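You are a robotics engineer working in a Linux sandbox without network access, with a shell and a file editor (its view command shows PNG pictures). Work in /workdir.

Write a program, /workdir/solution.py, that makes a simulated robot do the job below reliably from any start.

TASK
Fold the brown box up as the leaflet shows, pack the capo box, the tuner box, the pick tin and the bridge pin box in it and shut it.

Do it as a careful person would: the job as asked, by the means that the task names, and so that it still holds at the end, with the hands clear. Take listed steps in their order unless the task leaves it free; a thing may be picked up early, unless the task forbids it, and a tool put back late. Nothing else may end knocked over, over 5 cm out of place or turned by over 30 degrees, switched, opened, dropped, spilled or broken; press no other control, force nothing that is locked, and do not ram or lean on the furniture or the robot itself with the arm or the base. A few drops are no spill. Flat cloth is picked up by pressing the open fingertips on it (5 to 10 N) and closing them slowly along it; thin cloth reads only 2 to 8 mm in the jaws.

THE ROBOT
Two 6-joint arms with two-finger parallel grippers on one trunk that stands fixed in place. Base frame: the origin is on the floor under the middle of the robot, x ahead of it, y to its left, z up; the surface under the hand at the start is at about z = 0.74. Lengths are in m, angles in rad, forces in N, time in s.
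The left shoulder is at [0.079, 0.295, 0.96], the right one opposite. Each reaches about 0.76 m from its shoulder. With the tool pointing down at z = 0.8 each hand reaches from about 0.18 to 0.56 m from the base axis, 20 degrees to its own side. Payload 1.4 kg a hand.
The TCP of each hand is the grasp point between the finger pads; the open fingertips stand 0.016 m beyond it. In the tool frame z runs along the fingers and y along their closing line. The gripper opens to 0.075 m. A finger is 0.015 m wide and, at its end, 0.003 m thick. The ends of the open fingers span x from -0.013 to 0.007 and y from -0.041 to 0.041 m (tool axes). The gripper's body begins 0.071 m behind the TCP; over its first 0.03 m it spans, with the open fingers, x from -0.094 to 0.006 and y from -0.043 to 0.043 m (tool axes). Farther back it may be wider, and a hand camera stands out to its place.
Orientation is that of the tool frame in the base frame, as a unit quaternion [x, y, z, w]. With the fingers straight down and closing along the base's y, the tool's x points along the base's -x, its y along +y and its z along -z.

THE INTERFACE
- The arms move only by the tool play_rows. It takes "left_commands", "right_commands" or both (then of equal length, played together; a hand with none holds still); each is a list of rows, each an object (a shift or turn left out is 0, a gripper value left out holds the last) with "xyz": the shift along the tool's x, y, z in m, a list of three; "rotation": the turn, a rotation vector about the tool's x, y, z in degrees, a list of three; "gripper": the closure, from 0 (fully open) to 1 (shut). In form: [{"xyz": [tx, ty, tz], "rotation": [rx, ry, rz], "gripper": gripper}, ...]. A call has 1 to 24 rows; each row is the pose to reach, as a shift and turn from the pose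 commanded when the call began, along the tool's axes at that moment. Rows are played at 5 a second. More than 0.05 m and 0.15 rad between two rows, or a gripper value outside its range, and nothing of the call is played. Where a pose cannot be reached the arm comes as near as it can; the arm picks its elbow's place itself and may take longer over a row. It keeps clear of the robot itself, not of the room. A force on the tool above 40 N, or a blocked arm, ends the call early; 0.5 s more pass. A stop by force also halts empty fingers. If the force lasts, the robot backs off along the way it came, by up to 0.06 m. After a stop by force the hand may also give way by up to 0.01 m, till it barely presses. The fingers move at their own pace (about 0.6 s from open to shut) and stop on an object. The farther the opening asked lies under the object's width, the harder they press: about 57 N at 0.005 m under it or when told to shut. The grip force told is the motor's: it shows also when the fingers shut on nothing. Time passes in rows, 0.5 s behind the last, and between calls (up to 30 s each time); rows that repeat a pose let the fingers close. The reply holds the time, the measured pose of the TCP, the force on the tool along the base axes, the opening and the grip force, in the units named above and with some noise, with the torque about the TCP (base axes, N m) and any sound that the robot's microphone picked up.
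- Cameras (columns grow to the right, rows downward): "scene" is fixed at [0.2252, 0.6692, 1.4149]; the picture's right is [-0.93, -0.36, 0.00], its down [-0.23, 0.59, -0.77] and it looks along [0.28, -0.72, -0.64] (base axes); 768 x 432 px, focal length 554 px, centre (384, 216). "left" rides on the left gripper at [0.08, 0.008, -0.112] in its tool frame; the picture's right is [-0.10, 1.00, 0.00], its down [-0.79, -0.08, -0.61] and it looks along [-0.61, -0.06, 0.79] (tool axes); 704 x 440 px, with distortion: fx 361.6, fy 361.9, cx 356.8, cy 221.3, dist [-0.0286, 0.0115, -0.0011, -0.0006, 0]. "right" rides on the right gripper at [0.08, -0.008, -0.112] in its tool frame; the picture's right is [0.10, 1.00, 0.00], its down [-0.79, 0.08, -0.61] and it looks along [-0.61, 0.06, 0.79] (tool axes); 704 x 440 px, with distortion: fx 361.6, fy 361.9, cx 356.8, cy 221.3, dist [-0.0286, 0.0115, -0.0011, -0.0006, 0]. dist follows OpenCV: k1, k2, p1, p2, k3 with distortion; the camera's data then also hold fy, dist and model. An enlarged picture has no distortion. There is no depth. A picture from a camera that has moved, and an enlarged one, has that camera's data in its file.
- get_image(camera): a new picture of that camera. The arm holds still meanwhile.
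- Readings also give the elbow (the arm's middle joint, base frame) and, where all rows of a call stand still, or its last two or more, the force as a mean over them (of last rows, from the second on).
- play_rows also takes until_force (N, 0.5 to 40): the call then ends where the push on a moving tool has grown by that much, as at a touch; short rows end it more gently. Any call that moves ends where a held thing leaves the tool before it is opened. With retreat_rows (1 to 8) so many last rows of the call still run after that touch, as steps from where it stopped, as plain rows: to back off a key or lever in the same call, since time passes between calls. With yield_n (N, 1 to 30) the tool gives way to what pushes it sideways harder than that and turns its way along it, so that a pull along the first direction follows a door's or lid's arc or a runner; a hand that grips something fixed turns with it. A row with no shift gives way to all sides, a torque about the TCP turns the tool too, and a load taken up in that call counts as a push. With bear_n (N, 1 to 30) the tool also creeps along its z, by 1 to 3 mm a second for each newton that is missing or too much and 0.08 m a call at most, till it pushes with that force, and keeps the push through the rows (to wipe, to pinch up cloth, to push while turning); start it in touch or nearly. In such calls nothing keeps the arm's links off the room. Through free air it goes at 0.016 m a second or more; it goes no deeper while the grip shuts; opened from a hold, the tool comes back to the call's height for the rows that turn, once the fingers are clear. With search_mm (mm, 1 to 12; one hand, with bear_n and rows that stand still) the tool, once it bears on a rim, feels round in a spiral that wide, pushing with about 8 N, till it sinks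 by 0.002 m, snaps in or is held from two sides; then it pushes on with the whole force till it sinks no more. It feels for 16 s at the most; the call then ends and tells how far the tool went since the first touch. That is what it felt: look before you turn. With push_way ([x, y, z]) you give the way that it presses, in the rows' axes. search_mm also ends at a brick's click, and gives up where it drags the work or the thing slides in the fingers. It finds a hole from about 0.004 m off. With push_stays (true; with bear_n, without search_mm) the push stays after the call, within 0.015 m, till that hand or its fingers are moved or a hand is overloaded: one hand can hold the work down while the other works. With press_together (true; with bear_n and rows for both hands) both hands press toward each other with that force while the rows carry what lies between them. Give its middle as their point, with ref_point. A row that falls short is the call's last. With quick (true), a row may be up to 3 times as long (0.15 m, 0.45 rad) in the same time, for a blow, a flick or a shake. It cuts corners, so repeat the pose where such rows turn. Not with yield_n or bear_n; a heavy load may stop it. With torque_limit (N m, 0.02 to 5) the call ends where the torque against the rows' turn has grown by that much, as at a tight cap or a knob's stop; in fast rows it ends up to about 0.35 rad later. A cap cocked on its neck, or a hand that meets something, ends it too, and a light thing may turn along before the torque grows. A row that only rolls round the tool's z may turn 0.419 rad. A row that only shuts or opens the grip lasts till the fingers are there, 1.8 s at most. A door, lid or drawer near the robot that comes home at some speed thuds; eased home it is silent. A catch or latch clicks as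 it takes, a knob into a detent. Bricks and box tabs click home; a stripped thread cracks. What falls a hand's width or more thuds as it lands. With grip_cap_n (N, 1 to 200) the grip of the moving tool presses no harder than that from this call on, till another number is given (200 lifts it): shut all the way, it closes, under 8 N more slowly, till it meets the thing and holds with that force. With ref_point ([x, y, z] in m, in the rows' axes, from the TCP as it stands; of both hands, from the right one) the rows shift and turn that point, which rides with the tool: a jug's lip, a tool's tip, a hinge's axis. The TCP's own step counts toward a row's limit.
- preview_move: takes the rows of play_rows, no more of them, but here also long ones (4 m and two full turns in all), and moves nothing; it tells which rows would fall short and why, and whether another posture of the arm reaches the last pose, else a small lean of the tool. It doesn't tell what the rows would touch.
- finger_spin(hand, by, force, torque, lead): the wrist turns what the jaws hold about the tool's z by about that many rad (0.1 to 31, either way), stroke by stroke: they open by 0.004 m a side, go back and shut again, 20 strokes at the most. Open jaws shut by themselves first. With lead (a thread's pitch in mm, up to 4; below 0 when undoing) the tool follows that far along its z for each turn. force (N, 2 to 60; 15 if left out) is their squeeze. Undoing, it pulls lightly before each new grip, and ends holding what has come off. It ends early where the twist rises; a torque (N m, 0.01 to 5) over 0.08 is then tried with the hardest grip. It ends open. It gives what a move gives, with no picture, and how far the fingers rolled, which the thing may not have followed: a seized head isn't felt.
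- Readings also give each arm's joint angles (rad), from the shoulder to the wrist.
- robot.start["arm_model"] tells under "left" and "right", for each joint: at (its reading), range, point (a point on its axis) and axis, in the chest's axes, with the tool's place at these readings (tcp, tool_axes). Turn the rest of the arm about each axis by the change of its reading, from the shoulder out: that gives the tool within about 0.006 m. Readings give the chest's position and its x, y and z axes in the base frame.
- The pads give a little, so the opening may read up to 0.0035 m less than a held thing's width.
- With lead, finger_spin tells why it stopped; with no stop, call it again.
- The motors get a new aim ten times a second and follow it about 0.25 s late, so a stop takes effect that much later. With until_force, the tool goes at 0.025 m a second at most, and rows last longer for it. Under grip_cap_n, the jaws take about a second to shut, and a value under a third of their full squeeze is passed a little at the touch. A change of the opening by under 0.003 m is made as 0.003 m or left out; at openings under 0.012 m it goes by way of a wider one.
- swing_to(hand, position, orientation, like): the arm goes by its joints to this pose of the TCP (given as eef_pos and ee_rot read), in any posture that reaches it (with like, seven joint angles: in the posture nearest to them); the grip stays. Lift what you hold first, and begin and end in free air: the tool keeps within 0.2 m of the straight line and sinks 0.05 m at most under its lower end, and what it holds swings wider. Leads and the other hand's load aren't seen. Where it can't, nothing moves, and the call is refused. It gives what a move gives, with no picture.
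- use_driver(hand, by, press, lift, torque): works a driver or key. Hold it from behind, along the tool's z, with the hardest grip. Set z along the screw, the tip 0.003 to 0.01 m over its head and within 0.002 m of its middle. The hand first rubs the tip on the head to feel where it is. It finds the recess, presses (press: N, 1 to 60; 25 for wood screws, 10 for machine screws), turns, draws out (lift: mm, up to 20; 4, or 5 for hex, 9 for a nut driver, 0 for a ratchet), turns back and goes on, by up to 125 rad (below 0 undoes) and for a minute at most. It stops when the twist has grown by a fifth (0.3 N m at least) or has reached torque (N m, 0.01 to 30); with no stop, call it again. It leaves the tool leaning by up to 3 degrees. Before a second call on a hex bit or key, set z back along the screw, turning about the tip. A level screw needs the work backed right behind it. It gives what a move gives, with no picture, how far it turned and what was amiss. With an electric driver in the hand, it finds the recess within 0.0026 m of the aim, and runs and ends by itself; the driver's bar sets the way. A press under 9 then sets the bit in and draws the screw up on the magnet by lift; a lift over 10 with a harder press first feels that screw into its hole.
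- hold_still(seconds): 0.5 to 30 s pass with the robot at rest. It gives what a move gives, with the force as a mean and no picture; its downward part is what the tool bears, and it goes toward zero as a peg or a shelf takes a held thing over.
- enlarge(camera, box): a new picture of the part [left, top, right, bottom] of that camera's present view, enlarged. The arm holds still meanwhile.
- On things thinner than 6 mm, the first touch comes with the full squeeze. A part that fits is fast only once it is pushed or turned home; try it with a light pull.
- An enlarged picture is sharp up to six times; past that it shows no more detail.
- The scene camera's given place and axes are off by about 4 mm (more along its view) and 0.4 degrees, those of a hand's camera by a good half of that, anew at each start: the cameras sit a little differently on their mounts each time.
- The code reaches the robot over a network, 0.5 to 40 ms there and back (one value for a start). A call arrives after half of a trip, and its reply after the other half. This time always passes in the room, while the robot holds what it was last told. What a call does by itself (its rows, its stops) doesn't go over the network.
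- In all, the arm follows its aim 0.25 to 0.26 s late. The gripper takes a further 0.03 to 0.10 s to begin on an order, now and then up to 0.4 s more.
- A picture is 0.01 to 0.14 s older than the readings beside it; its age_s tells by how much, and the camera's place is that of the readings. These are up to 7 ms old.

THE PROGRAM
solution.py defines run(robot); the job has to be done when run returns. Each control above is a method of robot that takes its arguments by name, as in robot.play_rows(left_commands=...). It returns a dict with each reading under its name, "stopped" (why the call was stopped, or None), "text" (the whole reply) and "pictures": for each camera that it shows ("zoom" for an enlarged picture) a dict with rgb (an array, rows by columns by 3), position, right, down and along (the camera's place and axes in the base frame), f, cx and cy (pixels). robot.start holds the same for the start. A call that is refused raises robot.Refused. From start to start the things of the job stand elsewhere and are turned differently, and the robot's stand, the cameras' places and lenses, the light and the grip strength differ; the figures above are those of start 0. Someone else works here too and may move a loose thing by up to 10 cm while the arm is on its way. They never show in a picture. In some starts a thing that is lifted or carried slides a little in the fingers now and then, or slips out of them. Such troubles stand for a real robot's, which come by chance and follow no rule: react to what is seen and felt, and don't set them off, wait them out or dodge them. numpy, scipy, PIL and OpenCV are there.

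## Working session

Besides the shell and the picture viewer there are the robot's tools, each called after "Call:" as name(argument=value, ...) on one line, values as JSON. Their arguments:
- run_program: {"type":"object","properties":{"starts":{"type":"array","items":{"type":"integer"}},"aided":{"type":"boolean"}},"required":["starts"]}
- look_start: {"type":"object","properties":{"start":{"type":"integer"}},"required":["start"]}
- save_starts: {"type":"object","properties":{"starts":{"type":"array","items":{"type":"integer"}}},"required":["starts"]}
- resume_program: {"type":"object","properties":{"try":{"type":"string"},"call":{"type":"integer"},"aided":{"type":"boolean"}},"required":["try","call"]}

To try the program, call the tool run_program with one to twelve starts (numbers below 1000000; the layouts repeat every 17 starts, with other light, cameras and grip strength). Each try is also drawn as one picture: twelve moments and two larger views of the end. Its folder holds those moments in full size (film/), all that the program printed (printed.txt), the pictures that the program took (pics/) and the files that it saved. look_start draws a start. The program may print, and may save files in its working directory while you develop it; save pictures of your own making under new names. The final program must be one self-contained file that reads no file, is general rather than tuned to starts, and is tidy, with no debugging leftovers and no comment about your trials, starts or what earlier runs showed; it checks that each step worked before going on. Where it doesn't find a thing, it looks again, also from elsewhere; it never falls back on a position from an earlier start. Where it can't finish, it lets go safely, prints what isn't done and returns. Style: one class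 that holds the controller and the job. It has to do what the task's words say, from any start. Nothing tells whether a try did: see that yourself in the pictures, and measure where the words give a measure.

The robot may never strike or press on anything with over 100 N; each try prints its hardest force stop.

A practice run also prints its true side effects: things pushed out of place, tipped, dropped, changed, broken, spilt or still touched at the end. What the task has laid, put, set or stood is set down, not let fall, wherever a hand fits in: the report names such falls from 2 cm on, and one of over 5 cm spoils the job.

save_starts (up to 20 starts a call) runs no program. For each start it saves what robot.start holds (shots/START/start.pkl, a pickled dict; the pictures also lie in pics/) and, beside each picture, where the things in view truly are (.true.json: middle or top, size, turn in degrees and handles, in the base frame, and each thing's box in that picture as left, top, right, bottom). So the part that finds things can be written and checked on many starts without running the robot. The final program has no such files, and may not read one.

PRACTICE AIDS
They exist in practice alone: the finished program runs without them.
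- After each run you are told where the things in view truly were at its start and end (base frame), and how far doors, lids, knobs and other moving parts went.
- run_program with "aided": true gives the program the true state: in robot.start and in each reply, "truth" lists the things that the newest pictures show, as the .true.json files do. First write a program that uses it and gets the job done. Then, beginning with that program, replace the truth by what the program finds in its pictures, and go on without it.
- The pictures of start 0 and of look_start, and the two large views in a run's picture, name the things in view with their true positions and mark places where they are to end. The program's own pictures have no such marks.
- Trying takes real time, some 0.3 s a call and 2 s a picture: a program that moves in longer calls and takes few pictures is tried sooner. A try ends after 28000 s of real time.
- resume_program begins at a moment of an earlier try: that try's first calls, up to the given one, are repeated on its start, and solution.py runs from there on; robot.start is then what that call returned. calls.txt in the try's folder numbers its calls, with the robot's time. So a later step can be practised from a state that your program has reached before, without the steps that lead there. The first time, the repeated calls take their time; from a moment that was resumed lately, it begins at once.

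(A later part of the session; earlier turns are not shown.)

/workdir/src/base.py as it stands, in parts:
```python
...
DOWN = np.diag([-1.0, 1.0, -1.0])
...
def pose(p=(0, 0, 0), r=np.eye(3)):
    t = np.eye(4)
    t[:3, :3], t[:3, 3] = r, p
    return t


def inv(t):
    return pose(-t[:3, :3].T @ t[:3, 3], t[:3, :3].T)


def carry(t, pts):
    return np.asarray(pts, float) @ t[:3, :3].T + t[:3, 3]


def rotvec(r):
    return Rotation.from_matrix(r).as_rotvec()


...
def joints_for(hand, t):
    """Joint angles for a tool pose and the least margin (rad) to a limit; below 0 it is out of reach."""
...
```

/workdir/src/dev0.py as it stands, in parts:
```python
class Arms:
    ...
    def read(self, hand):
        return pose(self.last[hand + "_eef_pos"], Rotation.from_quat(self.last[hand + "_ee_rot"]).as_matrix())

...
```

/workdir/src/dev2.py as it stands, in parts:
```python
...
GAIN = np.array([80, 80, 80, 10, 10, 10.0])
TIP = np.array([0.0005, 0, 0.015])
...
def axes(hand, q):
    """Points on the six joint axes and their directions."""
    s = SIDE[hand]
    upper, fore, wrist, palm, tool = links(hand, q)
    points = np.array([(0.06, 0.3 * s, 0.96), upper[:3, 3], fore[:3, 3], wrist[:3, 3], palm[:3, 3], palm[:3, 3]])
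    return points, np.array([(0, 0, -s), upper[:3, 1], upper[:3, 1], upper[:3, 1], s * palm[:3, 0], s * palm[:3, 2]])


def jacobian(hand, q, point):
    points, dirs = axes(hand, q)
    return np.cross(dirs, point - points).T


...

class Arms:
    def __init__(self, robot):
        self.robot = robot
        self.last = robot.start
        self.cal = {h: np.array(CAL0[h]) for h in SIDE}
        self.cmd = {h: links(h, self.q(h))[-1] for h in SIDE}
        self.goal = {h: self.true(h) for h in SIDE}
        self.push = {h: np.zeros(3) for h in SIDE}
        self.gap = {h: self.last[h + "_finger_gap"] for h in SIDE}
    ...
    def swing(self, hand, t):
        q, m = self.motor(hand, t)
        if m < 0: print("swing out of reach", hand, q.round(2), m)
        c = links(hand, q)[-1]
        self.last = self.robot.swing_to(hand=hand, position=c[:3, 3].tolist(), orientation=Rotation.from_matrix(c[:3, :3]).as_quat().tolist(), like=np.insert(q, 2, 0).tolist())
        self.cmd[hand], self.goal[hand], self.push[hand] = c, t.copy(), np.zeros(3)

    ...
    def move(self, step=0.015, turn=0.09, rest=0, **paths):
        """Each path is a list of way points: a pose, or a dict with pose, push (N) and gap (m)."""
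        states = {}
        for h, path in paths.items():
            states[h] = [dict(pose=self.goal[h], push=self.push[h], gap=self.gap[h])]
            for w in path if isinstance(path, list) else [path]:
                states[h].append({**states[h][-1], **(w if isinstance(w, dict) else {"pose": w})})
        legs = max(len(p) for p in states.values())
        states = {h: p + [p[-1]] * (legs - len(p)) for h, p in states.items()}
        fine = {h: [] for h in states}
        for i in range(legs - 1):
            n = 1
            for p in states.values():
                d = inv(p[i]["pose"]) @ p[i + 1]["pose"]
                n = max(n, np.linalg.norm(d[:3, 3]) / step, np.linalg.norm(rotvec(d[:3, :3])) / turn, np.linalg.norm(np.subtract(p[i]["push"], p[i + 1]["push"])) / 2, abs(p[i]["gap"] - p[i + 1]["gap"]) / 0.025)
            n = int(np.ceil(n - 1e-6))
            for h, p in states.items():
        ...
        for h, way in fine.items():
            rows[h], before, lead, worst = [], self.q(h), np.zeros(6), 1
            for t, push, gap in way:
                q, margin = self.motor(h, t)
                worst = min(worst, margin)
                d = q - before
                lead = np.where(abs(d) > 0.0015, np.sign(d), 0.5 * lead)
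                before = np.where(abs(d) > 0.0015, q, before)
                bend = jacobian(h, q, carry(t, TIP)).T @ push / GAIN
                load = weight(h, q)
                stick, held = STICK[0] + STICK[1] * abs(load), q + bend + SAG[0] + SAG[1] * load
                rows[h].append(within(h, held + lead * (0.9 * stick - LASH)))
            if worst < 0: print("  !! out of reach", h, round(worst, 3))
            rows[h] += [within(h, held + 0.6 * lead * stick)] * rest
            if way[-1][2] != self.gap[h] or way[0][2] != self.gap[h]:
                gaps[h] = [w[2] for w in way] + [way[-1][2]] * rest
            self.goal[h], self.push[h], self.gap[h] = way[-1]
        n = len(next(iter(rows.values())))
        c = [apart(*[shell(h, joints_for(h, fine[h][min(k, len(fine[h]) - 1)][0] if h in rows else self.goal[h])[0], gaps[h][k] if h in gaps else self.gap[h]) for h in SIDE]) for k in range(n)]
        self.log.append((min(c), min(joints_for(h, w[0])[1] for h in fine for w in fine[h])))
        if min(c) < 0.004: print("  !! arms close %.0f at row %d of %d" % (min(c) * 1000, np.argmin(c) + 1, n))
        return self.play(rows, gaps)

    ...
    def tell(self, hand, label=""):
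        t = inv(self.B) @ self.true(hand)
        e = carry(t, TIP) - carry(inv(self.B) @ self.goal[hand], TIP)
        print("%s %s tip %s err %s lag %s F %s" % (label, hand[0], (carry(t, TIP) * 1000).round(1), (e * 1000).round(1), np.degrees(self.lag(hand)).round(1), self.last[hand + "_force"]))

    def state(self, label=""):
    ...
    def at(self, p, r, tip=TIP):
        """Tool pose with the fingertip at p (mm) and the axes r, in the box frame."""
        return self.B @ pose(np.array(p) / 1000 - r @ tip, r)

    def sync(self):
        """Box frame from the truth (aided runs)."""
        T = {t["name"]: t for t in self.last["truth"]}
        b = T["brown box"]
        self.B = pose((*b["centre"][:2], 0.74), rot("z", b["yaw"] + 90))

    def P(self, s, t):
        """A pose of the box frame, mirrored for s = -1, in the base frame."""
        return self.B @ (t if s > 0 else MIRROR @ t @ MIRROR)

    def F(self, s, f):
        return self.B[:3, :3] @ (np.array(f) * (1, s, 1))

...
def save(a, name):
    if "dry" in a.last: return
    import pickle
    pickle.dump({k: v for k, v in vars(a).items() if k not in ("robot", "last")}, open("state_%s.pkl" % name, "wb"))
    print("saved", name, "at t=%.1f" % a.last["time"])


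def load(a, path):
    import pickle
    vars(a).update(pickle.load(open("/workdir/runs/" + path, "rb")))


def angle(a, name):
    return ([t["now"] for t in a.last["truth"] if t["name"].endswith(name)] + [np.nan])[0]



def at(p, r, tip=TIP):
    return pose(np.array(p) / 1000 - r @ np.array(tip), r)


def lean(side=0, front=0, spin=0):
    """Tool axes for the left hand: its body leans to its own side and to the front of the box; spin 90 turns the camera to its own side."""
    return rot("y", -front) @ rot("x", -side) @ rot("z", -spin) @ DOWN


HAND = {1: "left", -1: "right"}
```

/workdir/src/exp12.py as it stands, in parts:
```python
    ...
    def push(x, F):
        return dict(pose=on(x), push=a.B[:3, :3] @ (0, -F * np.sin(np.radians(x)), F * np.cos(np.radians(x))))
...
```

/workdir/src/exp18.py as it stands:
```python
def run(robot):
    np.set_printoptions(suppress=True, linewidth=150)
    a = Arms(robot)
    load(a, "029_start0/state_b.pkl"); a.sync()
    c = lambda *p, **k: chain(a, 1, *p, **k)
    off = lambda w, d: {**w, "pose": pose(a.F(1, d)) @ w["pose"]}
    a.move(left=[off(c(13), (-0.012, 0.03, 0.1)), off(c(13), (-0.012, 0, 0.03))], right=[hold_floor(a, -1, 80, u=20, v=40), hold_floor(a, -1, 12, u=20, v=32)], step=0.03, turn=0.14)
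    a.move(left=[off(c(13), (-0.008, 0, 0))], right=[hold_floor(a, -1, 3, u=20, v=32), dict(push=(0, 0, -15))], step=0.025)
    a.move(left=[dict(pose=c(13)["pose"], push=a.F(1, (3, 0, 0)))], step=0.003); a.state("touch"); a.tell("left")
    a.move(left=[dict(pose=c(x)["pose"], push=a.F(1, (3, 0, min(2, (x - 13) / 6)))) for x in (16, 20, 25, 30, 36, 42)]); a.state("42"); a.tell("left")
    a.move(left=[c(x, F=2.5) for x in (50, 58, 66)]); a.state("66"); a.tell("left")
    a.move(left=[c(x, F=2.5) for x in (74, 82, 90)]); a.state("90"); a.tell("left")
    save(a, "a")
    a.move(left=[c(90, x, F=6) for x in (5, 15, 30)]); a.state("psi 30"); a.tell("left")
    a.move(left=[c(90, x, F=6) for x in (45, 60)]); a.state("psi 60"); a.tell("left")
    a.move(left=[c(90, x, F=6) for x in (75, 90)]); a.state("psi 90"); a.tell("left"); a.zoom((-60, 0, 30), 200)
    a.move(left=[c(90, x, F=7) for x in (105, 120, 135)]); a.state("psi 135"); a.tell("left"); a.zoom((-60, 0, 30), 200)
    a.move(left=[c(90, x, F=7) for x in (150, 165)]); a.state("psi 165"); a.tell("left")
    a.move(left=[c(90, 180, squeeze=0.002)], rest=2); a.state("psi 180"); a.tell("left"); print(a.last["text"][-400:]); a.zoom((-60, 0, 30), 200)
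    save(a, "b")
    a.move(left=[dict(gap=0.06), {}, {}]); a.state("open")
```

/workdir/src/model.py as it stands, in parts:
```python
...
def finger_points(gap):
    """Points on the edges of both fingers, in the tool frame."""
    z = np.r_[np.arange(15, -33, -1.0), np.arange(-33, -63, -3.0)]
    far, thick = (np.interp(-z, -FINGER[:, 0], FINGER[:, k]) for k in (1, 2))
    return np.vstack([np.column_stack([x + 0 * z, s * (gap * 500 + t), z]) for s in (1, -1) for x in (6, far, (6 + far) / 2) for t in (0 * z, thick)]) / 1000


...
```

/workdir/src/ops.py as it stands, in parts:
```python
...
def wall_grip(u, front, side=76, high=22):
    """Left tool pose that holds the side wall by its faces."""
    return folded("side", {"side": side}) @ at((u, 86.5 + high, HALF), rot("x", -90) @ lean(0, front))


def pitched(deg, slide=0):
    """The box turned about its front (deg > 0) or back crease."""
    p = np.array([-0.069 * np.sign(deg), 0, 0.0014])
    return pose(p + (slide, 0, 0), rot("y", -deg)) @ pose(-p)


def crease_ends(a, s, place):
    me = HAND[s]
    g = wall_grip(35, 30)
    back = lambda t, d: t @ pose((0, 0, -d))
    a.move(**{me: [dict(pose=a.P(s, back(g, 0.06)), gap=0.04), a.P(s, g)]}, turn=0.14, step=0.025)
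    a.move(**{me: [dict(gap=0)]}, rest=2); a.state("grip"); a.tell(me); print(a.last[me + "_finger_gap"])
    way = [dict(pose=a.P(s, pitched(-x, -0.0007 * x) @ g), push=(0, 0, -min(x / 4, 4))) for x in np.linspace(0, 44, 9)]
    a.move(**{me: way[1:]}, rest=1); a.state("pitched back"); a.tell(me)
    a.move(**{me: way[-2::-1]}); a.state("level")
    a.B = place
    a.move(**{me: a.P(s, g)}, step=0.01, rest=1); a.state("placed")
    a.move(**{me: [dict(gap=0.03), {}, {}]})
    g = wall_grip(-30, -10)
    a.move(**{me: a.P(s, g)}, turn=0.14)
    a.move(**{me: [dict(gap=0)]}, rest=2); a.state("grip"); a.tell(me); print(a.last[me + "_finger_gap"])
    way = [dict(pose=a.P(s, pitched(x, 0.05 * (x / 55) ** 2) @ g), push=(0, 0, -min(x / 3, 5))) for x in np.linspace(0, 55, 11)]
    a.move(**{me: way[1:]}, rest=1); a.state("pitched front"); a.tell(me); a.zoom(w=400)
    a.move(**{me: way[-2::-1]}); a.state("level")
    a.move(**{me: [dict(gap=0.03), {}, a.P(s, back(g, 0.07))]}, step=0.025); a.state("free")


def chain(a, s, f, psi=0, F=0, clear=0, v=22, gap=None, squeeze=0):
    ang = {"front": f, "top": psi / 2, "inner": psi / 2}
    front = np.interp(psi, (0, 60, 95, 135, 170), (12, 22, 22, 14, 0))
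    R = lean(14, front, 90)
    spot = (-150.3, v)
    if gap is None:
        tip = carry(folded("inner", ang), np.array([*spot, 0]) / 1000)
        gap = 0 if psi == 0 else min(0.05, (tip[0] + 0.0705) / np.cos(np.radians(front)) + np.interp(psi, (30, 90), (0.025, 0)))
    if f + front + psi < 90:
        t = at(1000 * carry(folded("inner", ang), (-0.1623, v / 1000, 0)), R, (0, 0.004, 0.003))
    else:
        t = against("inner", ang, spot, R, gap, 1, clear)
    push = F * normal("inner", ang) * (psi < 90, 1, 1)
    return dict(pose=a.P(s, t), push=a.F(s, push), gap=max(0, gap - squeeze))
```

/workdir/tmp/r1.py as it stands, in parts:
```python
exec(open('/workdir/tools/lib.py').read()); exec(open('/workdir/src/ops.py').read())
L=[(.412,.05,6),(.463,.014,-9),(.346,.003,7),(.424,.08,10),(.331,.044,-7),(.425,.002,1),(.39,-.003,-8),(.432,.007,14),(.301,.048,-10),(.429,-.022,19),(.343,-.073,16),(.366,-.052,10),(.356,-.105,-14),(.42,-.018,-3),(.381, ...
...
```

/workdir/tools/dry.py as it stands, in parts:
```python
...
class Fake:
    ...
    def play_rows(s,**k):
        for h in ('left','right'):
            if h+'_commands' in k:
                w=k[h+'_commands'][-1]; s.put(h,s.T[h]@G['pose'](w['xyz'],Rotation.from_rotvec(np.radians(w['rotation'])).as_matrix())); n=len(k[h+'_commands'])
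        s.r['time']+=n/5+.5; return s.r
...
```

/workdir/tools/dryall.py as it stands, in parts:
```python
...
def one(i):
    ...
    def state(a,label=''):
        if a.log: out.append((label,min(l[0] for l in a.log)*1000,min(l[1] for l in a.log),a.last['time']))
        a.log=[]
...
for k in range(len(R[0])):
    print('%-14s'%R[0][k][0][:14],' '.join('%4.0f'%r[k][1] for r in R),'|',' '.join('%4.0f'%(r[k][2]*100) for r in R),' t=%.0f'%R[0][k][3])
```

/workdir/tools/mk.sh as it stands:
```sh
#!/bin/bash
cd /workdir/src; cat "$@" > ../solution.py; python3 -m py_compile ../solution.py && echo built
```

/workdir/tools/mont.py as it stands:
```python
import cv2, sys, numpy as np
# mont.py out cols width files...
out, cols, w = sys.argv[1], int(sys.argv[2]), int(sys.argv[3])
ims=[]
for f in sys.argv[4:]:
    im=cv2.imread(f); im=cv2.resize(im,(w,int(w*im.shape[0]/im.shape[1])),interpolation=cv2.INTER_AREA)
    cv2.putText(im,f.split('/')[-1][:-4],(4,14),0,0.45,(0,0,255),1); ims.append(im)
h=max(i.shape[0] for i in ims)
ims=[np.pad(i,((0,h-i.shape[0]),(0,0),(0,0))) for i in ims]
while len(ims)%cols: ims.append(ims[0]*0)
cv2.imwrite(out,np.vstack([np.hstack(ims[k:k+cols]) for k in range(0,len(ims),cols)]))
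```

```bash
cd /workdir; cat > src/exp19.py <<'E'
import re
def run(robot):
    np.set_printoptions(suppress=True, linewidth=150)
    a = Arms(robot)
    a.swing("right", pose((0.2, -0.5, 1.0), DOWN))
    for spin in (90, 0):
        a.swing("left", pose((0.36, 0.1, 0.92), lean(0, 0, spin)))
        for g in (1, 0):
            a.last = robot.play_rows(left_commands=[{"gripper": g}] * 4)
            for front in (-10, 0, 15, 30):
                out = []
                for z in (0.75, 0.78, 0.81, 0.84, 0.87, 0.90):
                    R = lean(10, front, spin)
                    ds = [inv(a.cmd["left"]) @ at((x * 1000, 60, z * 1000), R) for x in (0.4, 0.12)]
                    r = robot.preview_move(left_commands=[{"xyz": d[:3, 3].tolist(), "rotation": np.degrees(rotvec(d[:3, :3])).tolist()} for d in ds])
                    m = re.findall(r"row 2[^)]*?short by ([\d.]+) m", r["text"])
                    if not out and front == -10 and g and spin: print(r["text"][:500], list(r))
                    out.append(0.12 + float(m[-1]) if m else 0)
                print(spin, g, front, np.round(out, 3))
E
tools/mk.sh base.py model.py dev2.py ops.py exp19.py
```

```text
built
```

Call:
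run_program(starts=[0], aided=true)

```text
start 0: the program ran to its end; ended at 11 s after 103 calls; force stops 0; side effects: none; picture: runs/032_start0/film.png
truly, at the start (base frame, m): brown box middle [0.412, 0.05, 0.741], turned -84.0 degrees; capo box middle [0.492, 0.26, 0.749], turned -39.0 degrees; brown box inside top [0.414, 0.05, 0.743], turned -84.0 degrees; tuner box middle [0.325, -0.184, 0.749], turned -121.0 degrees; pick tin middle [0.646, 0.278, 0.748], turned -124.0 degrees; bridge pin box middle [0.654, -0.116, 0.748], turned 15.0 degrees; brown box left front ear middle [0.306, 0.148, 0.741], turned to -0.0 degrees (shut 90.0, open 0.0); brown box left side middle [0.4, 0.159, 0.741], turned to 0.0 degrees (shut 90.0, open 0.0); brown box left back ear middle [0.491, 0.169, 0.741], turned to 0.0 degrees (shut 90.0, open 0.0); brown box front wall middle [0.321, 0.04, 0.741], turned to -0.0 degrees (shut 90.0, open 0.0); patch lead middle [0.353, -0.4, 0.743]; power lead middle [0.353, -0.488, 0.743]; brown box wall top middle [0.295, 0.037, 0.741], turned to -0.0 degrees (shut 90.0, open 0.0); brown box inner wall middle [0.27, 0.034, 0.741], turned to 0.0 degrees (shut 90.0, open 0.0); power lead middle [0.353, -0.312, 0.743]; brown box back wall middle [0.503, 0.06, 0.741], turned to -0.0 degrees (shut 90.0, open 0.0)
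truly, at the end (base frame, m): brown box middle [0.412, 0.05, 0.741], turned -84.0 degrees; capo box middle [0.492, 0.26, 0.749], turned -39.0 degrees; brown box inside top [0.414, 0.05, 0.743], turned -84.0 degrees; tuner box middle [0.325, -0.184, 0.749], turned -121.0 degrees; pick tin middle [0.646, 0.278, 0.748], turned -124.0 degrees; bridge pin box middle [0.654, -0.116, 0.748], turned 15.0 degrees; brown box left front ear middle [0.306, 0.148, 0.741], turned to -0.0 degrees (shut 90.0, open 0.0); brown box left side middle [0.4, 0.159, 0.741], turned to 0.0 degrees (shut 90.0, open 0.0); brown box front wall middle [0.321, 0.04, 0.741], turned to -0.0 degrees (shut 90.0, open 0.0); brown box wall top middle [0.295, 0.037, 0.741], turned to -0.0 degrees (shut 90.0, open 0.0); brown box inner wall middle [0.27, 0.034, 0.741], turned to 0.0 degrees (shut 90.0, open 0.0); brown box left back ear middle [0.491, 0.169, 0.741], turned to 0.0 degrees (shut 90.0, open 0.0); brown box back wall middle [0.503, 0.06, 0.741], turned to -0.0 degrees (shut 90.0, open 0.0); brown box right front ear middle [0.331, -0.069, 0.741], turned to -0.0 degrees (shut 90.0, open 0.0); brown box right side middle [0.424, -0.058, 0.741], turned to 0.0 degrees (shut 90.0, open 0.0); brown box right back ear middle [0.515, -0.048, 0.741], turned to 0.0 degrees (shut 90.0, open 0.0)
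truly, parts that move: brown box left front ear turns from 90 (shut) to 0 (open) degrees: -0 at the start, -0 to -0 on the way, -0 at the end; brown box left side turns from 90 (shut) to 0 (open) degrees: 0 at the start, 0 to 0 on the way, 0 at the end; brown box left back ear turns from 90 (shut) to 0 (open) degrees: 0 at the start, 0 to 0 on the way, 0 at the end; brown box front wall turns from 90 (shut) to 0 (open) degrees: -0 at the start, -0 to -0 on the way, -0 at the end; brown box wall top turns from 90 (shut) to 0 (open) degrees: -0 at the start, -0 to -0 on the way, -0 at the end; brown box inner wall turns from 90 (shut) to 0 (open) degrees: 0 at the start, 0 to 0 on the way, 0 at the end; brown box back wall turns from 90 (shut) to 0 (open) degrees: -0 at the start, -0 to -0 on the way, -0 at the end; brown box left lid wing turns from 90 (shut) to 0 (open) degrees: 0 at the start, 0 to 0 on the way, 0 at the end
left hand would fall short: row 2 (row 2: the arm would meet the robot's body; short by 0.07 m and 0.0 rad; no clear posture reaches the last pose from here) ['stopped', 'text', 'left hand would fall short', 'truth', 'pictures']
90 1 -10 [0.19  0.177 0.171 0.166 0.    0.   ]
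90 1 0 [0.208 0.201 0.18  0.17  0.    0.   ]
90 1 15 [0.235 0.224 0.197 0.176 0.    0.   ]
90 1 30 [0.259 0.258 0.235 0.183 0.    0.   ]
90 0 -10 [0.215 0.214 0.208 0.206 0.    0.   ]
90 0 0 [0.228 0.228 0.219 0.209 0.    0.   ]
90 0 15 [0.251 0.251 0.243 0.219 0.204 0.   ]
90 0 30 [0.269 0.269 0.266 0.242 0.206 0.   ]
0 1 -10 [0.162 0.168 0.171 0.171 0.    0.   ]
0 1 0 [0.171 0.171 0.171 0.171 0.    0.   ]
0 1 15 [0.299 0.191 0.184 0.176 0.    0.   ]
0 1 30 [0.32  0.32  0.199 0.181 0.    0.   ]
0 0 -10 [0.162 0.168 0.172 0.173 0.    0.   ]
0 0 0 [0.171 0.171 0.171 0.171 0.    0.   ]
0 0 15 [0.299 0.191 0.184 0.176 0.166 0.   ]
0 0 30 [0.32  0.32  0.199 0.181 0.163 0.   ]
```

```bash
cd /workdir; python3 - <<'E'
s=open('src/ops.py').read()
i=s.index('def crease_ends'); j=s.index('def chain')
s=s[:i]+'''def tip_box(a, s, g, top):
    me, d = HAND[s], np.sign(top)
    a.move(**{me: [dict(gap=0)]}, rest=2); a.state("grip")
    way = [dict(pose=a.P(s, pitched(x) @ g), push=a.F(s, min(abs(x) / 12, 1) * np.array((-3 * d, 0, -6)))) for x in np.linspace(0, top, int(abs(top) / 6) + 1)]
    a.move(**{me: way[1:]}, rest=1); a.state("pitched"); a.tell(me)
    a.move(**{me: [{**w, "push": w["push"] * (0, 0, 0.5)} for w in way[-2::-1]]}); a.state("level")


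def crease_ends(a, s, place):
    me = HAND[s]
    g = wall_grip(42, 33)
    back = lambda t, d: t @ pose((0, 0, -d))
    a.move(**{me: [dict(pose=a.P(s, back(g, 0.06)), gap=0.04), a.P(s, g)]}, turn=0.14, step=0.025)
    tip_box(a, s, g, -48)
    up, start = pose((0, 0, 0.006)), a.P(s, g)
    a.B = place
    a.move(**{me: [up @ start, up @ a.P(s, g), a.P(s, g)]}, step=0.01, rest=1); a.state("placed")
    g = wall_grip(-47, -12)
    a.move(**{me: [dict(gap=0.03), {}, {}, a.P(s, g)]}, turn=0.14, step=0.025)
    tip_box(a, s, g, 56)
    a.move(**{me: [dict(gap=0.03), {}, a.P(s, back(g, 0.07))]}, step=0.025); a.state("free")


'''+s[j:]
s=s.replace("(12, 22, 22, 14, 0))","(np.interp(f, (30, 70), (3, 12)), 22, 22, 14, 0))")
open('src/ops.py','w').write(s)
s=open('src/exp18.py').read()
s=s.replace('''load(a, "029_start0/state_b.pkl"); a.sync()''','''load(a, "029_start0/state_a.pkl"); a.sync()
    crease_ends(a, 1, pose((0.41, 0.03, 0.74))); a.sync(); save(a, "c")
    f0 = min(angle(a, "front wall"), 30)''').replace("c(13)","c(f0)").replace('''min(2, (x - 13) / 6)))) for x in (16, 20, 25, 30, 36, 42)''','''min(2, (x - f0) / 6)))) for x in np.linspace(f0, 42, 5)[1:]''')
open('src/exp18.py','w').write(s)
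E
tools/mk.sh base.py model.py dev2.py ops.py exp18.py; python3 tools/dryall.py 0 8
```

```text
built
                  0    8 |    0    8
grip            422  411 |   41   42  t=5
pitched         426  407 |    4   33  t=9
level           422  407 |    9   38  t=13
placed          406  405 |   82   52  t=14
grip            406  406 |   53   53  t=18
pitched         383  383 |   31   31  t=23
level           383  383 |   34   34  t=27
free            415  415 |   42   42  t=29
touch            49   49 |   37   38  t=36
42               49   49 |   83   46  t=37
66               51   51 |   86   50  t=38
90               51   51 |   92   56  t=40
psi 30           53   53 |   90   53  t=41
psi 60           42   42 |   85   47  t=42
psi 90           31   31 |   85   48  t=43
psi 135          23   23 |   87   49  t=44
psi 165          19   19 |   84   59  t=45
psi 180          19   19 |   82   72  t=46
open             19   19 |   82   72  t=48
```

Call:
resume_program(try="029_start0", call=42, aided=true)

```text
start 0: the program ran to its end; ended at 129 s after 8 calls; force stops 0; side effects: spares box left side is still touched; picture: runs/033_start0/film.png
truly, at the start (base frame, m): brown box middle [0.412, 0.05, 0.741], turned -84.0 degrees; capo box middle [0.492, 0.26, 0.749], turned -39.0 degrees; brown box inside top [0.414, 0.05, 0.743], turned -84.0 degrees; tuner box middle [0.325, -0.184, 0.749], turned -121.0 degrees; pick tin middle [0.646, 0.278, 0.748], turned -124.0 degrees; bridge pin box middle [0.654, -0.116, 0.748], turned 15.0 degrees; brown box left front ear middle [0.306, 0.148, 0.741], turned to -0.0 degrees (shut 90.0, open 0.0); brown box left side middle [0.4, 0.159, 0.741], turned to 0.0 degrees (shut 90.0, open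 0.0); brown box left back ear middle [0.491, 0.169, 0.741], turned to 0.0 degrees (shut 90.0, open 0.0); brown box front wall middle [0.321, 0.04, 0.741], turned to -0.0 degrees (shut 90.0, open 0.0); patch lead middle [0.353, -0.4, 0.743]; power lead middle [0.353, -0.488, 0.743]; brown box wall top middle [0.295, 0.037, 0.741], turned to -0.0 degrees (shut 90.0, open 0.0); brown box inner wall middle [0.27, 0.034, 0.741], turned to 0.0 degrees (shut 90.0, open 0.0); power lead middle [0.353, -0.312, 0.743]; brown box back wall middle [0.503, 0.06, 0.741], turned to -0.0 degrees (shut 90.0, open 0.0)
truly, at the end (base frame, m): brown box middle [0.383, 0.035, 0.779], turned -90.0 degrees; capo box middle [0.492, 0.26, 0.749], turned -39.0 degrees; brown box inside top [0.384, 0.035, 0.781], turned -90.0 degrees; pick tin middle [0.646, 0.278, 0.748], turned -124.0 degrees; bridge pin box middle [0.654, -0.116, 0.748], turned 15.0 degrees; brown box left front ear middle [0.306, 0.099, 0.763], turned to 75.7 degrees (shut 90.0, open 0.0); brown box left side middle [0.371, 0.127, 0.797], turned to 76.0 degrees (shut 90.0, open 0.0); brown box front wall middle [0.303, 0.034, 0.741], turned to 32.7 degrees (shut 90.0, open 0.0); brown box wall top middle [0.277, 0.034, 0.742], turned to 0.1 degrees (shut 90.0, open 0.0); brown box left back ear middle [0.428, 0.103, 0.841], turned to 76.1 degrees (shut 90.0, open 0.0); brown box inner wall middle [0.251, 0.034, 0.742], turned to 0.1 degrees (shut 90.0, open 0.0); brown box right lid wing middle [0.521, -0.063, 0.896], turned to 1.3 degrees (shut 90.0, open 0.0); brown box right back ear middle [0.425, -0.034, 0.84], turned to 85.7 degrees (shut 90.0, open 0.0); brown box right front ear middle [0.305, -0.033, 0.764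], turned to 72.5 degrees (shut 90.0, open 0.0); brown box back wall middle [0.458, 0.035, 0.832], turned to 13.1 degrees (shut 90.0, open 0.0); brown box right side middle [0.373, -0.059, 0.797], turned to 72.5 degrees (shut 90.0, open 0.0)
truly, parts that move: brown box left front ear turns from 90 (shut) to 0 (open) degrees: -0 at the start, -1 to 147.5 on the way, 75.7 at the end; brown box left side turns from 90 (shut) to 0 (open) degrees: 0 at the start, 0 to 86 on the way, 76 at the end; brown box left back ear turns from 90 (shut) to 0 (open) degrees: 0 at the start, -1.1 to 150.5 on the way, 76.1 at the end; brown box front wall turns from 90 (shut) to 0 (open) degrees: -0 at the start, -0 to 32.7 on the way, 32.7 at the end; brown box wall top turns from 90 (shut) to 0 (open) degrees: -0 at the start, -0 to 0.1 on the way, 0.1 at the end; brown box inner wall turns from 90 (shut) to 0 (open) degrees: 0 at the start, 0 to 0.1 on the way, 0.1 at the end; brown box back wall turns from 90 (shut) to 0 (open) degrees: -0 at the start, -0.3 to 41.6 on the way, 13.1 at the end; brown box right front ear turns from 90 (shut) to 0 (open) degrees: 73.1 at the start, 72.5 to 73.1 on the way, 72.5 at the end
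grip t=112 box [0.412, 0.048, 0.742] -84.0 tilt 0 lbe=77 lfe=76 ls=76 rbe=86
pitched t=116 box [0.457, 0.054, 0.788] -83.0 tilt 42 bw=42 lbe=76 lfe=76 ls=76 rbe=86 rfe=73 rs=72
 l tip [90.2 91.8 34.1] err [23.4 -0.  -1.6] lag [-0.2  2.8 -0.3 -1.4  0.9 -0.7] F [-5.7, 1.3, 5.6]
level t=120 box [0.417, 0.052, 0.742] -83.0 tilt 0 bw=14 lbe=76 lfe=76 ls=76 rbe=86
placed t=122 box [0.412, 0.033, 0.741] -89.0 tilt 0 bw=14 lbe=76 lfe=76 ls=76 rbe=86 rs=72
grip t=126 box [0.41, 0.031, 0.742] -90.0 tilt 0 bw=13 lbe=76 lfe=76 ls=76 rfe=73 rs=72
  SHORT ["left hand out of reach, approached as far as the arm can: row 13 (row 13: the arm would meet the robot's body; short by 0.005 m and 0.07 rad)"]
```

```bash
cd /workdir; python3 - <<'E'
s=open('src/dev2.py').read()
s=s.replace('''states[h] = [dict(pose=self.goal[h], push=self.push[h], gap=self.gap[h])]''','''states[h] = [dict(pose=self.goal[h], push=np.resize(np.r_[self.push[h], 0, 0, 0], 6), gap=self.gap[h])]''')
s=s.replace('''                states[h].append({**states[h][-1], **(w if isinstance(w, dict) else {"pose": w})})
''','''                states[h].append({**states[h][-1], **(w if isinstance(w, dict) else {"pose": w})})
                states[h][-1]["push"] = np.r_[states[h][-1]["push"], 0, 0, 0][:6]
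''')
s=s.replace("bend = jacobian(h, q, carry(t, TIP)).T @ push / GAIN","bend = (jacobian(h, q, carry(t, TIP)).T @ push[:3] + axes(h, q)[1] @ push[3:]) / GAIN")
s=s.replace('''        return self.B[:3, :3] @ (np.array(f) * (1, s, 1))''','''        return (np.reshape(np.array(f) * (1, s, 1, s, 1, s)[:len(f)], (-1, 3)) @ self.B[:3, :3].T).ravel()''')
s=s.replace('''        self.log.append((min(c), min(joints_for(h, w[0])[1] for h in fine for w in fine[h])))''','''        self.log.append((min(c), min(joints_for(h, w[0])[1] for h in fine for w in fine[h]), min(off_plate(t, max(w[2] for w in fine[h])) for h in rows for t in rows[h])))''')
s=s.replace('''class Arms:''','''def off_plate(t, gap):
    """How far the hand stays from the zone round the robot's base plate."""
    body = [(x, y, z) for x in (-0.094, 0.006) for y in (-0.043, 0.043) for z in (-0.071, -0.1)] + [(x, y, -0.12 + z) for x in (0.066, 0.11) for y in (-0.02, 0.02) for z in (-0.02, 0.02)]
    p = carry(t, np.vstack([finger_points(gap)[::3], body]))
    return np.maximum(p[:, 0] - 0.166, p[:, 2] - 0.875).min()


class Arms:''')
open('src/dev2.py','w').write(s)
s=open('tools/dryall.py').read()
s=s.replace("a.last['time']))","a.last['time'],min(l[2] for l in a.log)*1000))").replace(""",' t=%.0f'%R[0][k][3])""",""",'|',' '.join('%4.0f'%r[k][4] for r in R),' t=%.0f'%R[0][k][3])""")
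open('tools/dryall.py','w').write(s)
s=open('src/ops.py').read()
i=s.index('def tip_box'); j=s.index('def crease_ends')
s=s[:i]+'''def tip_box(a, s, g, top, slide=0):
    me, d = HAND[s], np.sign(top)
    a.move(**{me: [dict(gap=0)]}, rest=2); a.state("grip")
    way = lambda x, k: dict(pose=a.P(s, pitched(x, slide * max(0, x / top - 0.2) / 0.8) @ g), push=a.F(s, k * np.array((0, 0, -4, 0, -0.4 * d, 0))))
    xs = np.linspace(0, top, int(abs(top) / 6) + 1)
    a.move(**{me: [way(x, min(abs(x) / 12, 1)) for x in xs[1:]]}, rest=1); a.state("pitched"); a.tell(me)
    a.move(**{me: [way(x, max(0, x / top - 0.5) * 2) for x in xs[-2::-1]]}); a.state("level")


'''+s[j:]
s=s.replace("tip_box(a, s, g, 56)","tip_box(a, s, g, 50, 0.06)")
open('src/ops.py','w').write(s)
E
tools/mk.sh base.py model.py dev2.py ops.py exp18.py; python3 tools/dryall.py 0 8
```

```text
built
                  0    8 |    0    8
grip            422  411 |   41   42 |   42   -1  t=5
pitched         426  407 |    4   33 |   98   18  t=9
level           422  407 |   11   40 |   98   15  t=12
placed          406  405 |   82   52 |  100   20  t=14
grip            406  406 |   53   53 |  104  104  t=18
pitched         390  390 |   59   59 |   42   42  t=22
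level           390  390 |   53   53 |   48   48  t=26
free            415  415 |   42   42 |  109  109  t=27
touch            49   49 |   37   38 |   21  -56  t=35
42               49   49 |   83   46 |   41  -33  t=36
66               51   51 |   86   50 |   50  -15  t=37
90               51   51 |   92   56 |   87   13  t=38
psi 30           53   53 |   90   53 |   99    1  t=40
psi 60           42   42 |   85   47 |   90  -15  t=41
psi 90           31   31 |   85   48 |   94  -20  t=41
psi 135          23   23 |   87   49 |   99  -12  t=43
psi 165          19   19 |   84   59 |  114    2  t=44
psi 180          19   19 |   82   72 |  130   18  t=45
open             19   19 |   82   72 |  117    3  t=46
```

Call:
resume_program(try="029_start0", call=42, aided=true)

```text
start 0: the program ran to its end; ended at 156 s after 26 calls; force stops 0; side effects: spares box is still touched; spares box inner is still touched; spares box right back ear is still touched; picture: runs/034_start0/film.png
truly, at the start (base frame, m): brown box middle [0.412, 0.05, 0.741], turned -84.0 degrees; capo box middle [0.492, 0.26, 0.749], turned -39.0 degrees; brown box inside top [0.414, 0.05, 0.743], turned -84.0 degrees; tuner box middle [0.325, -0.184, 0.749], turned -121.0 degrees; pick tin middle [0.646, 0.278, 0.748], turned -124.0 degrees; bridge pin box middle [0.654, -0.116, 0.748], turned 15.0 degrees; brown box left front ear middle [0.306, 0.148, 0.741], turned to -0.0 degrees (shut 90.0, open 0.0); brown box left side middle [0.4, 0.159, 0.741], turned to 0.0 degrees (shut 90.0, open 0.0); brown box left back ear middle [0.491, 0.169, 0.741], turned to 0.0 degrees (shut 90.0, open 0.0); brown box front wall middle [0.321, 0.04, 0.741], turned to -0.0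 degrees (shut 90.0, open 0.0); patch lead middle [0.353, -0.4, 0.743]; power lead middle [0.353, -0.488, 0.743]; brown box wall top middle [0.295, 0.037, 0.741], turned to -0.0 degrees (shut 90.0, open 0.0); brown box inner wall middle [0.27, 0.034, 0.741], turned to 0.0 degrees (shut 90.0, open 0.0); power lead middle [0.353, -0.312, 0.743]; brown box back wall middle [0.503, 0.06, 0.741], turned to -0.0 degrees (shut 90.0, open 0.0)
truly, at the end (base frame, m): brown box middle [0.412, 0.023, 0.741], turned -94.0 degrees; capo box middle [0.492, 0.26, 0.749], turned -39.0 degrees; brown box inside top [0.414, 0.023, 0.743], turned -94.0 degrees; tuner box middle [0.325, -0.184, 0.749], turned -121.0 degrees; pick tin middle [0.646, 0.278, 0.748], turned -124.0 degrees; bridge pin box middle [0.654, -0.116, 0.748], turned 15.0 degrees; brown box wall top middle [0.37, 0.026, 0.78], turned to 68.2 degrees (shut 90.0, open 0.0); brown box front wall middle [0.355, 0.027, 0.761], turned to 120.5 degrees (shut 90.0, open 0.0); brown box inner wall middle [0.394, 0.024, 0.773], turned to 7.5 degrees (shut 90.0, open 0.0); brown box right side middle [0.405, -0.078, 0.759], turned to 48.8 degrees (shut 90.0, open 0.0); brown box right back ear middle [0.48, -0.065, 0.774], turned to 71.7 degrees (shut 90.0, open 0.0); brown box right front ear middle [0.367, -0.068, 0.765], turned to 159.3 degrees (shut 90.0, open 0.0); brown box left front ear middle [0.38, 0.119, 0.765], turned to 159.2 degrees (shut 90.0, open 0.0); brown box back wall middle [0.503, 0.017, 0.747], turned to 15.6 degrees (shut 90.0, open 0.0); brown box left side middle [0.419, 0.124, 0.758], turned to 48.4 degrees (shut 90.0, open 0.0); brown box left back ear middle [0.49, 0.101, 0.775], turned to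 76.0 degrees (shut 90.0, open 0.0)
truly, parts that move: brown box left front ear turns from 90 (shut) to 0 (open) degrees: -0 at the start, -0 to 159.2 on the way, 159.2 at the end; brown box left side turns from 90 (shut) to 0 (open) degrees: 0 at the start, 0 to 77.8 on the way, 48.4 at the end; brown box left back ear turns from 90 (shut) to 0 (open) degrees: 0 at the start, 0 to 76.7 on the way, 76 at the end; brown box front wall turns from 90 (shut) to 0 (open) degrees: -0 at the start, -0 to 120.5 on the way, 120.5 at the end; brown box wall top turns from 90 (shut) to 0 (open) degrees: -0 at the start, -0 to 68.3 on the way, 68.2 at the end; brown box inner wall turns from 90 (shut) to 0 (open) degrees: 0 at the start, 0 to 13.6 on the way, 7.5 at the end; brown box back wall turns from 90 (shut) to 0 (open) degrees: -0 at the start, -0.1 to 47 on the way, 15.6 at the end; brown box right front ear turns from 90 (shut) to 0 (open) degrees: 73.1 at the start, 72.5 to 159.4 on the way, 159.3 at the end
tilt 0 bw=16 fw=33 iw=8 lbe=76 lfe=76 ls=74 rbe=84 rfe=72 rs=72 wt=9
 l tip [-142.5   20.6   51.7] err [-0.4  1.1  1.1] lag [-0.6 -1.4 -1.5 -3.3  3.2 -1.2] F [-3.6, -0.1, -2.0]
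66 t=145 box [0.412, 0.023, 0.741] -94.0 tilt 0 bw=16 fw=57 iw=8 lbe=76 lfe=77 ls=73 rbe=83 rfe=76 rs=72 wt=9
 l tip [-111.2   21.    74.4] err [-1.2  1.4  0.8] lag [-0.5 -1.  -1.5 -2.7  2.5 -1.5] F [-2.3, -0.1, -1.8]
90 t=146 box [0.412, 0.023, 0.741] -94.0 tilt 0 bw=16 fw=88 iw=6 lbe=76 lfe=89 ls=71 rbe=82 rfe=89 rs=71 wt=7
 l tip [-67.6  20.2  83.6] err [ 5.6 -1.8  1.2] lag [-0.6  0.7 -1.5 -0.4  0.3 -1.4] F [-4.1, 2.3, -0.2]
saved a at t=146.5
psi 30 t=148 box [0.412, 0.023, 0.741] -94.0 tilt 0 bw=16 fw=97 iw=13 lbe=76 lfe=112 ls=70 rbe=82 rfe=112 rs=70 wt=15
 l tip [-63.2  19.8  78.2] err [13.6 -2.2  4.6] lag [-0.   0.9  0.8 -3.   1.7 -0.9] F [-1.1, -0.9, 3.8]
psi 60 t=149 box [0.412, 0.023, 0.741] -94.0 tilt 0 bw=16 fw=98 iw=14 lbe=76 lfe=115 ls=68 rbe=80 rfe=116 rs=69 wt=32
 l tip [-54.3  20.   64.3] err [ 8.9 -2.   3.4] lag [ 0.1  1.8  1.3  0.3  0.4 -0.2] F [-0.2, -0.3, 5.1]
psi 90 t=150 box [0.412, 0.023, 0.741] -94.0 tilt 0 bw=16 fw=100 iw=14 lbe=76 lfe=126 ls=70 rbe=80 rfe=126 rs=70 wt=46
 l tip [-49.9  20.2  52.8] err [ 3.7 -1.8  6.1] lag [-0.5  3.   0.8  2.  -3.1  0.2] F [-2.4, 2.1, 8.5]
psi 135 t=152 box [0.412, 0.023, 0.741] -94.0 tilt 0 bw=16 fw=102 iw=13 lbe=76 lfe=141 ls=70 rbe=80 rfe=140 rs=71 wt=53
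 l tip [-47.9  19.   47.8] err [ 7.7 -3.  21.4] lag [-1.   5.1  0.8  1.  -4.  -0.1] F [-7.8, 3.4, 17.3]
psi 165 t=153 box [0.412, 0.023, 0.741] -94.0 tilt 0 bw=16 fw=114 iw=8 lbe=76 lfe=154 ls=55 rbe=74 rfe=154 rs=56 wt=56
 l tip [-41.9  17.9  43.3] err [19.8 -4.1 24. ] lag [-0.1  4.4  0.6  1.1 -2.9 -0.4] F [-3.6, 2.5, 13.6]
psi 180 t=154 box [0.412, 0.023, 0.741] -94.0 tilt 0 bw=16 fw=118 iw=4 lbe=76 lfe=156 ls=51 rbe=73 rfe=157 rs=52 wt=54
 l tip [-42.8  16.7  42.1] err [22.9 -5.3 25.1] lag [ 0.1  3.7  1.1  0.9 -3.1  0.6] F [-0.9, 2.2, 11.9]
.079]
right_force: [-1.6, -1.1, 13.3]
right_torque: [0.08, -0.03, -0.08]
right_finger_gap: 0.0
right_gripper_force: 42.0
right_joint angles: [0.457, 0.803, 0.0, 1.759, 0.161, 1.18, 0.609]
right_elbow: [0.248, -0.2071, 1.144]
left joints allow a turn about the tool's z of: [1.047, -3.142]
chest position: [-0.0003, -0.0001, 0.96]
chest axes: [[1.0, 0.0, 0.0003], [0.0, 1.0, 0.0], [-0.0003, 0.0, 1.0]]
saved b at t=154.1
open t=156 box [0.412, 0.023, 0.741] -94.0 tilt 0 bw=16 fw=120 iw=8 lbe=76 lfe=159 ls=48 rbe=72 rfe=159 rs=49 wt=68
```

```bash
cd /workdir; head -16 runs/034_start0/printed.txt | cut -c1-200; ls runs/034_start0/pics/*zoom.png; python3 tools/mont.py tmp/a.png 2 768 $(ls runs/034_start0/pics/*zoom.png | tail -3) runs/034_start0/film/11_*; tail -28 runs/034_start0/calls.txt | tr '\n' ';'
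```

```text
grip t=112 box [0.412, 0.048, 0.742] -85.0 tilt 0 lbe=77 lfe=76 ls=76 rbe=86 rs=73
pitched t=116 box [0.435, 0.05, 0.792] -84.0 tilt 47 bw=47 lbe=76 lfe=76 ls=75 rbe=86 rfe=73 rs=72
 l tip [66.3 90.  34.9] err [-0.5 -1.8 -0.9] lag [-0.1  2.4 -0.5  1.5  0.7 -0.2] F [-4.6, 1.6, 3.8]
level t=120 box [0.409, 0.049, 0.743] -84.0 tilt 1 bw=17 lbe=76 lfe=76 ls=76 rbe=86 rs=72
placed t=122 box [0.413, 0.034, 0.741] -89.0 tilt 0 bw=16 lbe=76 lfe=76 ls=76 rbe=86 rs=72
grip t=126 box [0.41, 0.03, 0.742] -90.0 tilt 0 bw=16 lbe=76 lfe=76 ls=76 rbe=86 rfe=73 rs=72
pitched t=130 box [0.396, 0.021, 0.762] -98.0 tilt 17 bw=16 fw=18 lbe=76 lfe=76 ls=78 rbe=86 rfe=72 rlw=1
 l tip [-45.7  87.6  25.9] err [-34.5  -4.2  -6. ] lag [-0.3  2.3  0.2 -6.6  5.9 -2.1] F [-5.8, 2.3, 13.3]
level t=134 box [0.412, 0.023, 0.751] -94.0 tilt 8 bw=15 fw=11 lbe=76 lfe=76 ls=74 rbe=86 rfe=72 rs=72
free t=135 box [0.412, 0.023, 0.741] -94.0 tilt 0 bw=16 fw=11 lbe=76 lfe=76 ls=74 rbe=86 rfe=72 rs=72
saved c at t=135.3
touch t=143 box [0.412, 0.023, 0.741] -94.0 tilt 0 bw=16 fw=10 lbe=76 lfe=76 ls=74 rbe=84 rfe=72 rs=72
 l tip [-165.8   19.7    5.6] err [-1.5  0.1  0.1] lag [-0.9  0.6 -1.5 -2.2  1.8 -1.7] F [-5.7, 2.5, 1.6]
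42 t=144 box [0.412, 0.023, 0.741] -94.0 tilt 0 bw=16 fw=33 iw=8 lbe=76 lfe=76 ls=74 rbe=84 rfe=72 rs=72 wt=9
 l tip [-142.5   20.6   51.7] err [-0.4  1.1  1.1] lag [-0.6 -1.4 -1.5 -3.3  3.2 -1.2] F [-3.6, -0.1, -2.0]
66 t=145 box [0.412, 0.023, 0.741] -94.0 tilt 0 bw=16 fw=57 iw=8 lbe=76 lfe=77 ls=73 rbe=83 rfe=76 rs=72 wt=9
runs/034_start0/pics/086_zoom.png
runs/034_start0/pics/088_zoom.png
runs/034_start0/pics/091_zoom.png
41 103.6 s play_rows;42 107.3 s play_rows;43 110.9 s play_rows;44 112.2 s play_rows;45 116.2 s play_rows;46 119.9 s play_rows;47 121.7 s play_rows;48 124.5 s play_rows;49 125.8 s play_rows;50 129.8 s play_rows;51 133.5 s play_rows;52 135.3 s play_rows;53 139.0 s play_rows;54 141.6 s play_rows;55 142.7 s play_rows;56 144.2 s play_rows;57 145.4 s play_rows;58 146.5 s play_rows;59 147.8 s play_rows;60 149.3 s play_rows;61 150.2 s play_rows;62 150.2 s enlarge;63 151.6 s play_rows;64 151.6 s enlarge;65 152.9 s play_rows;66 154.1 s play_rows;67 154.1 s enlarge;68 155.6 s play_rows;
```

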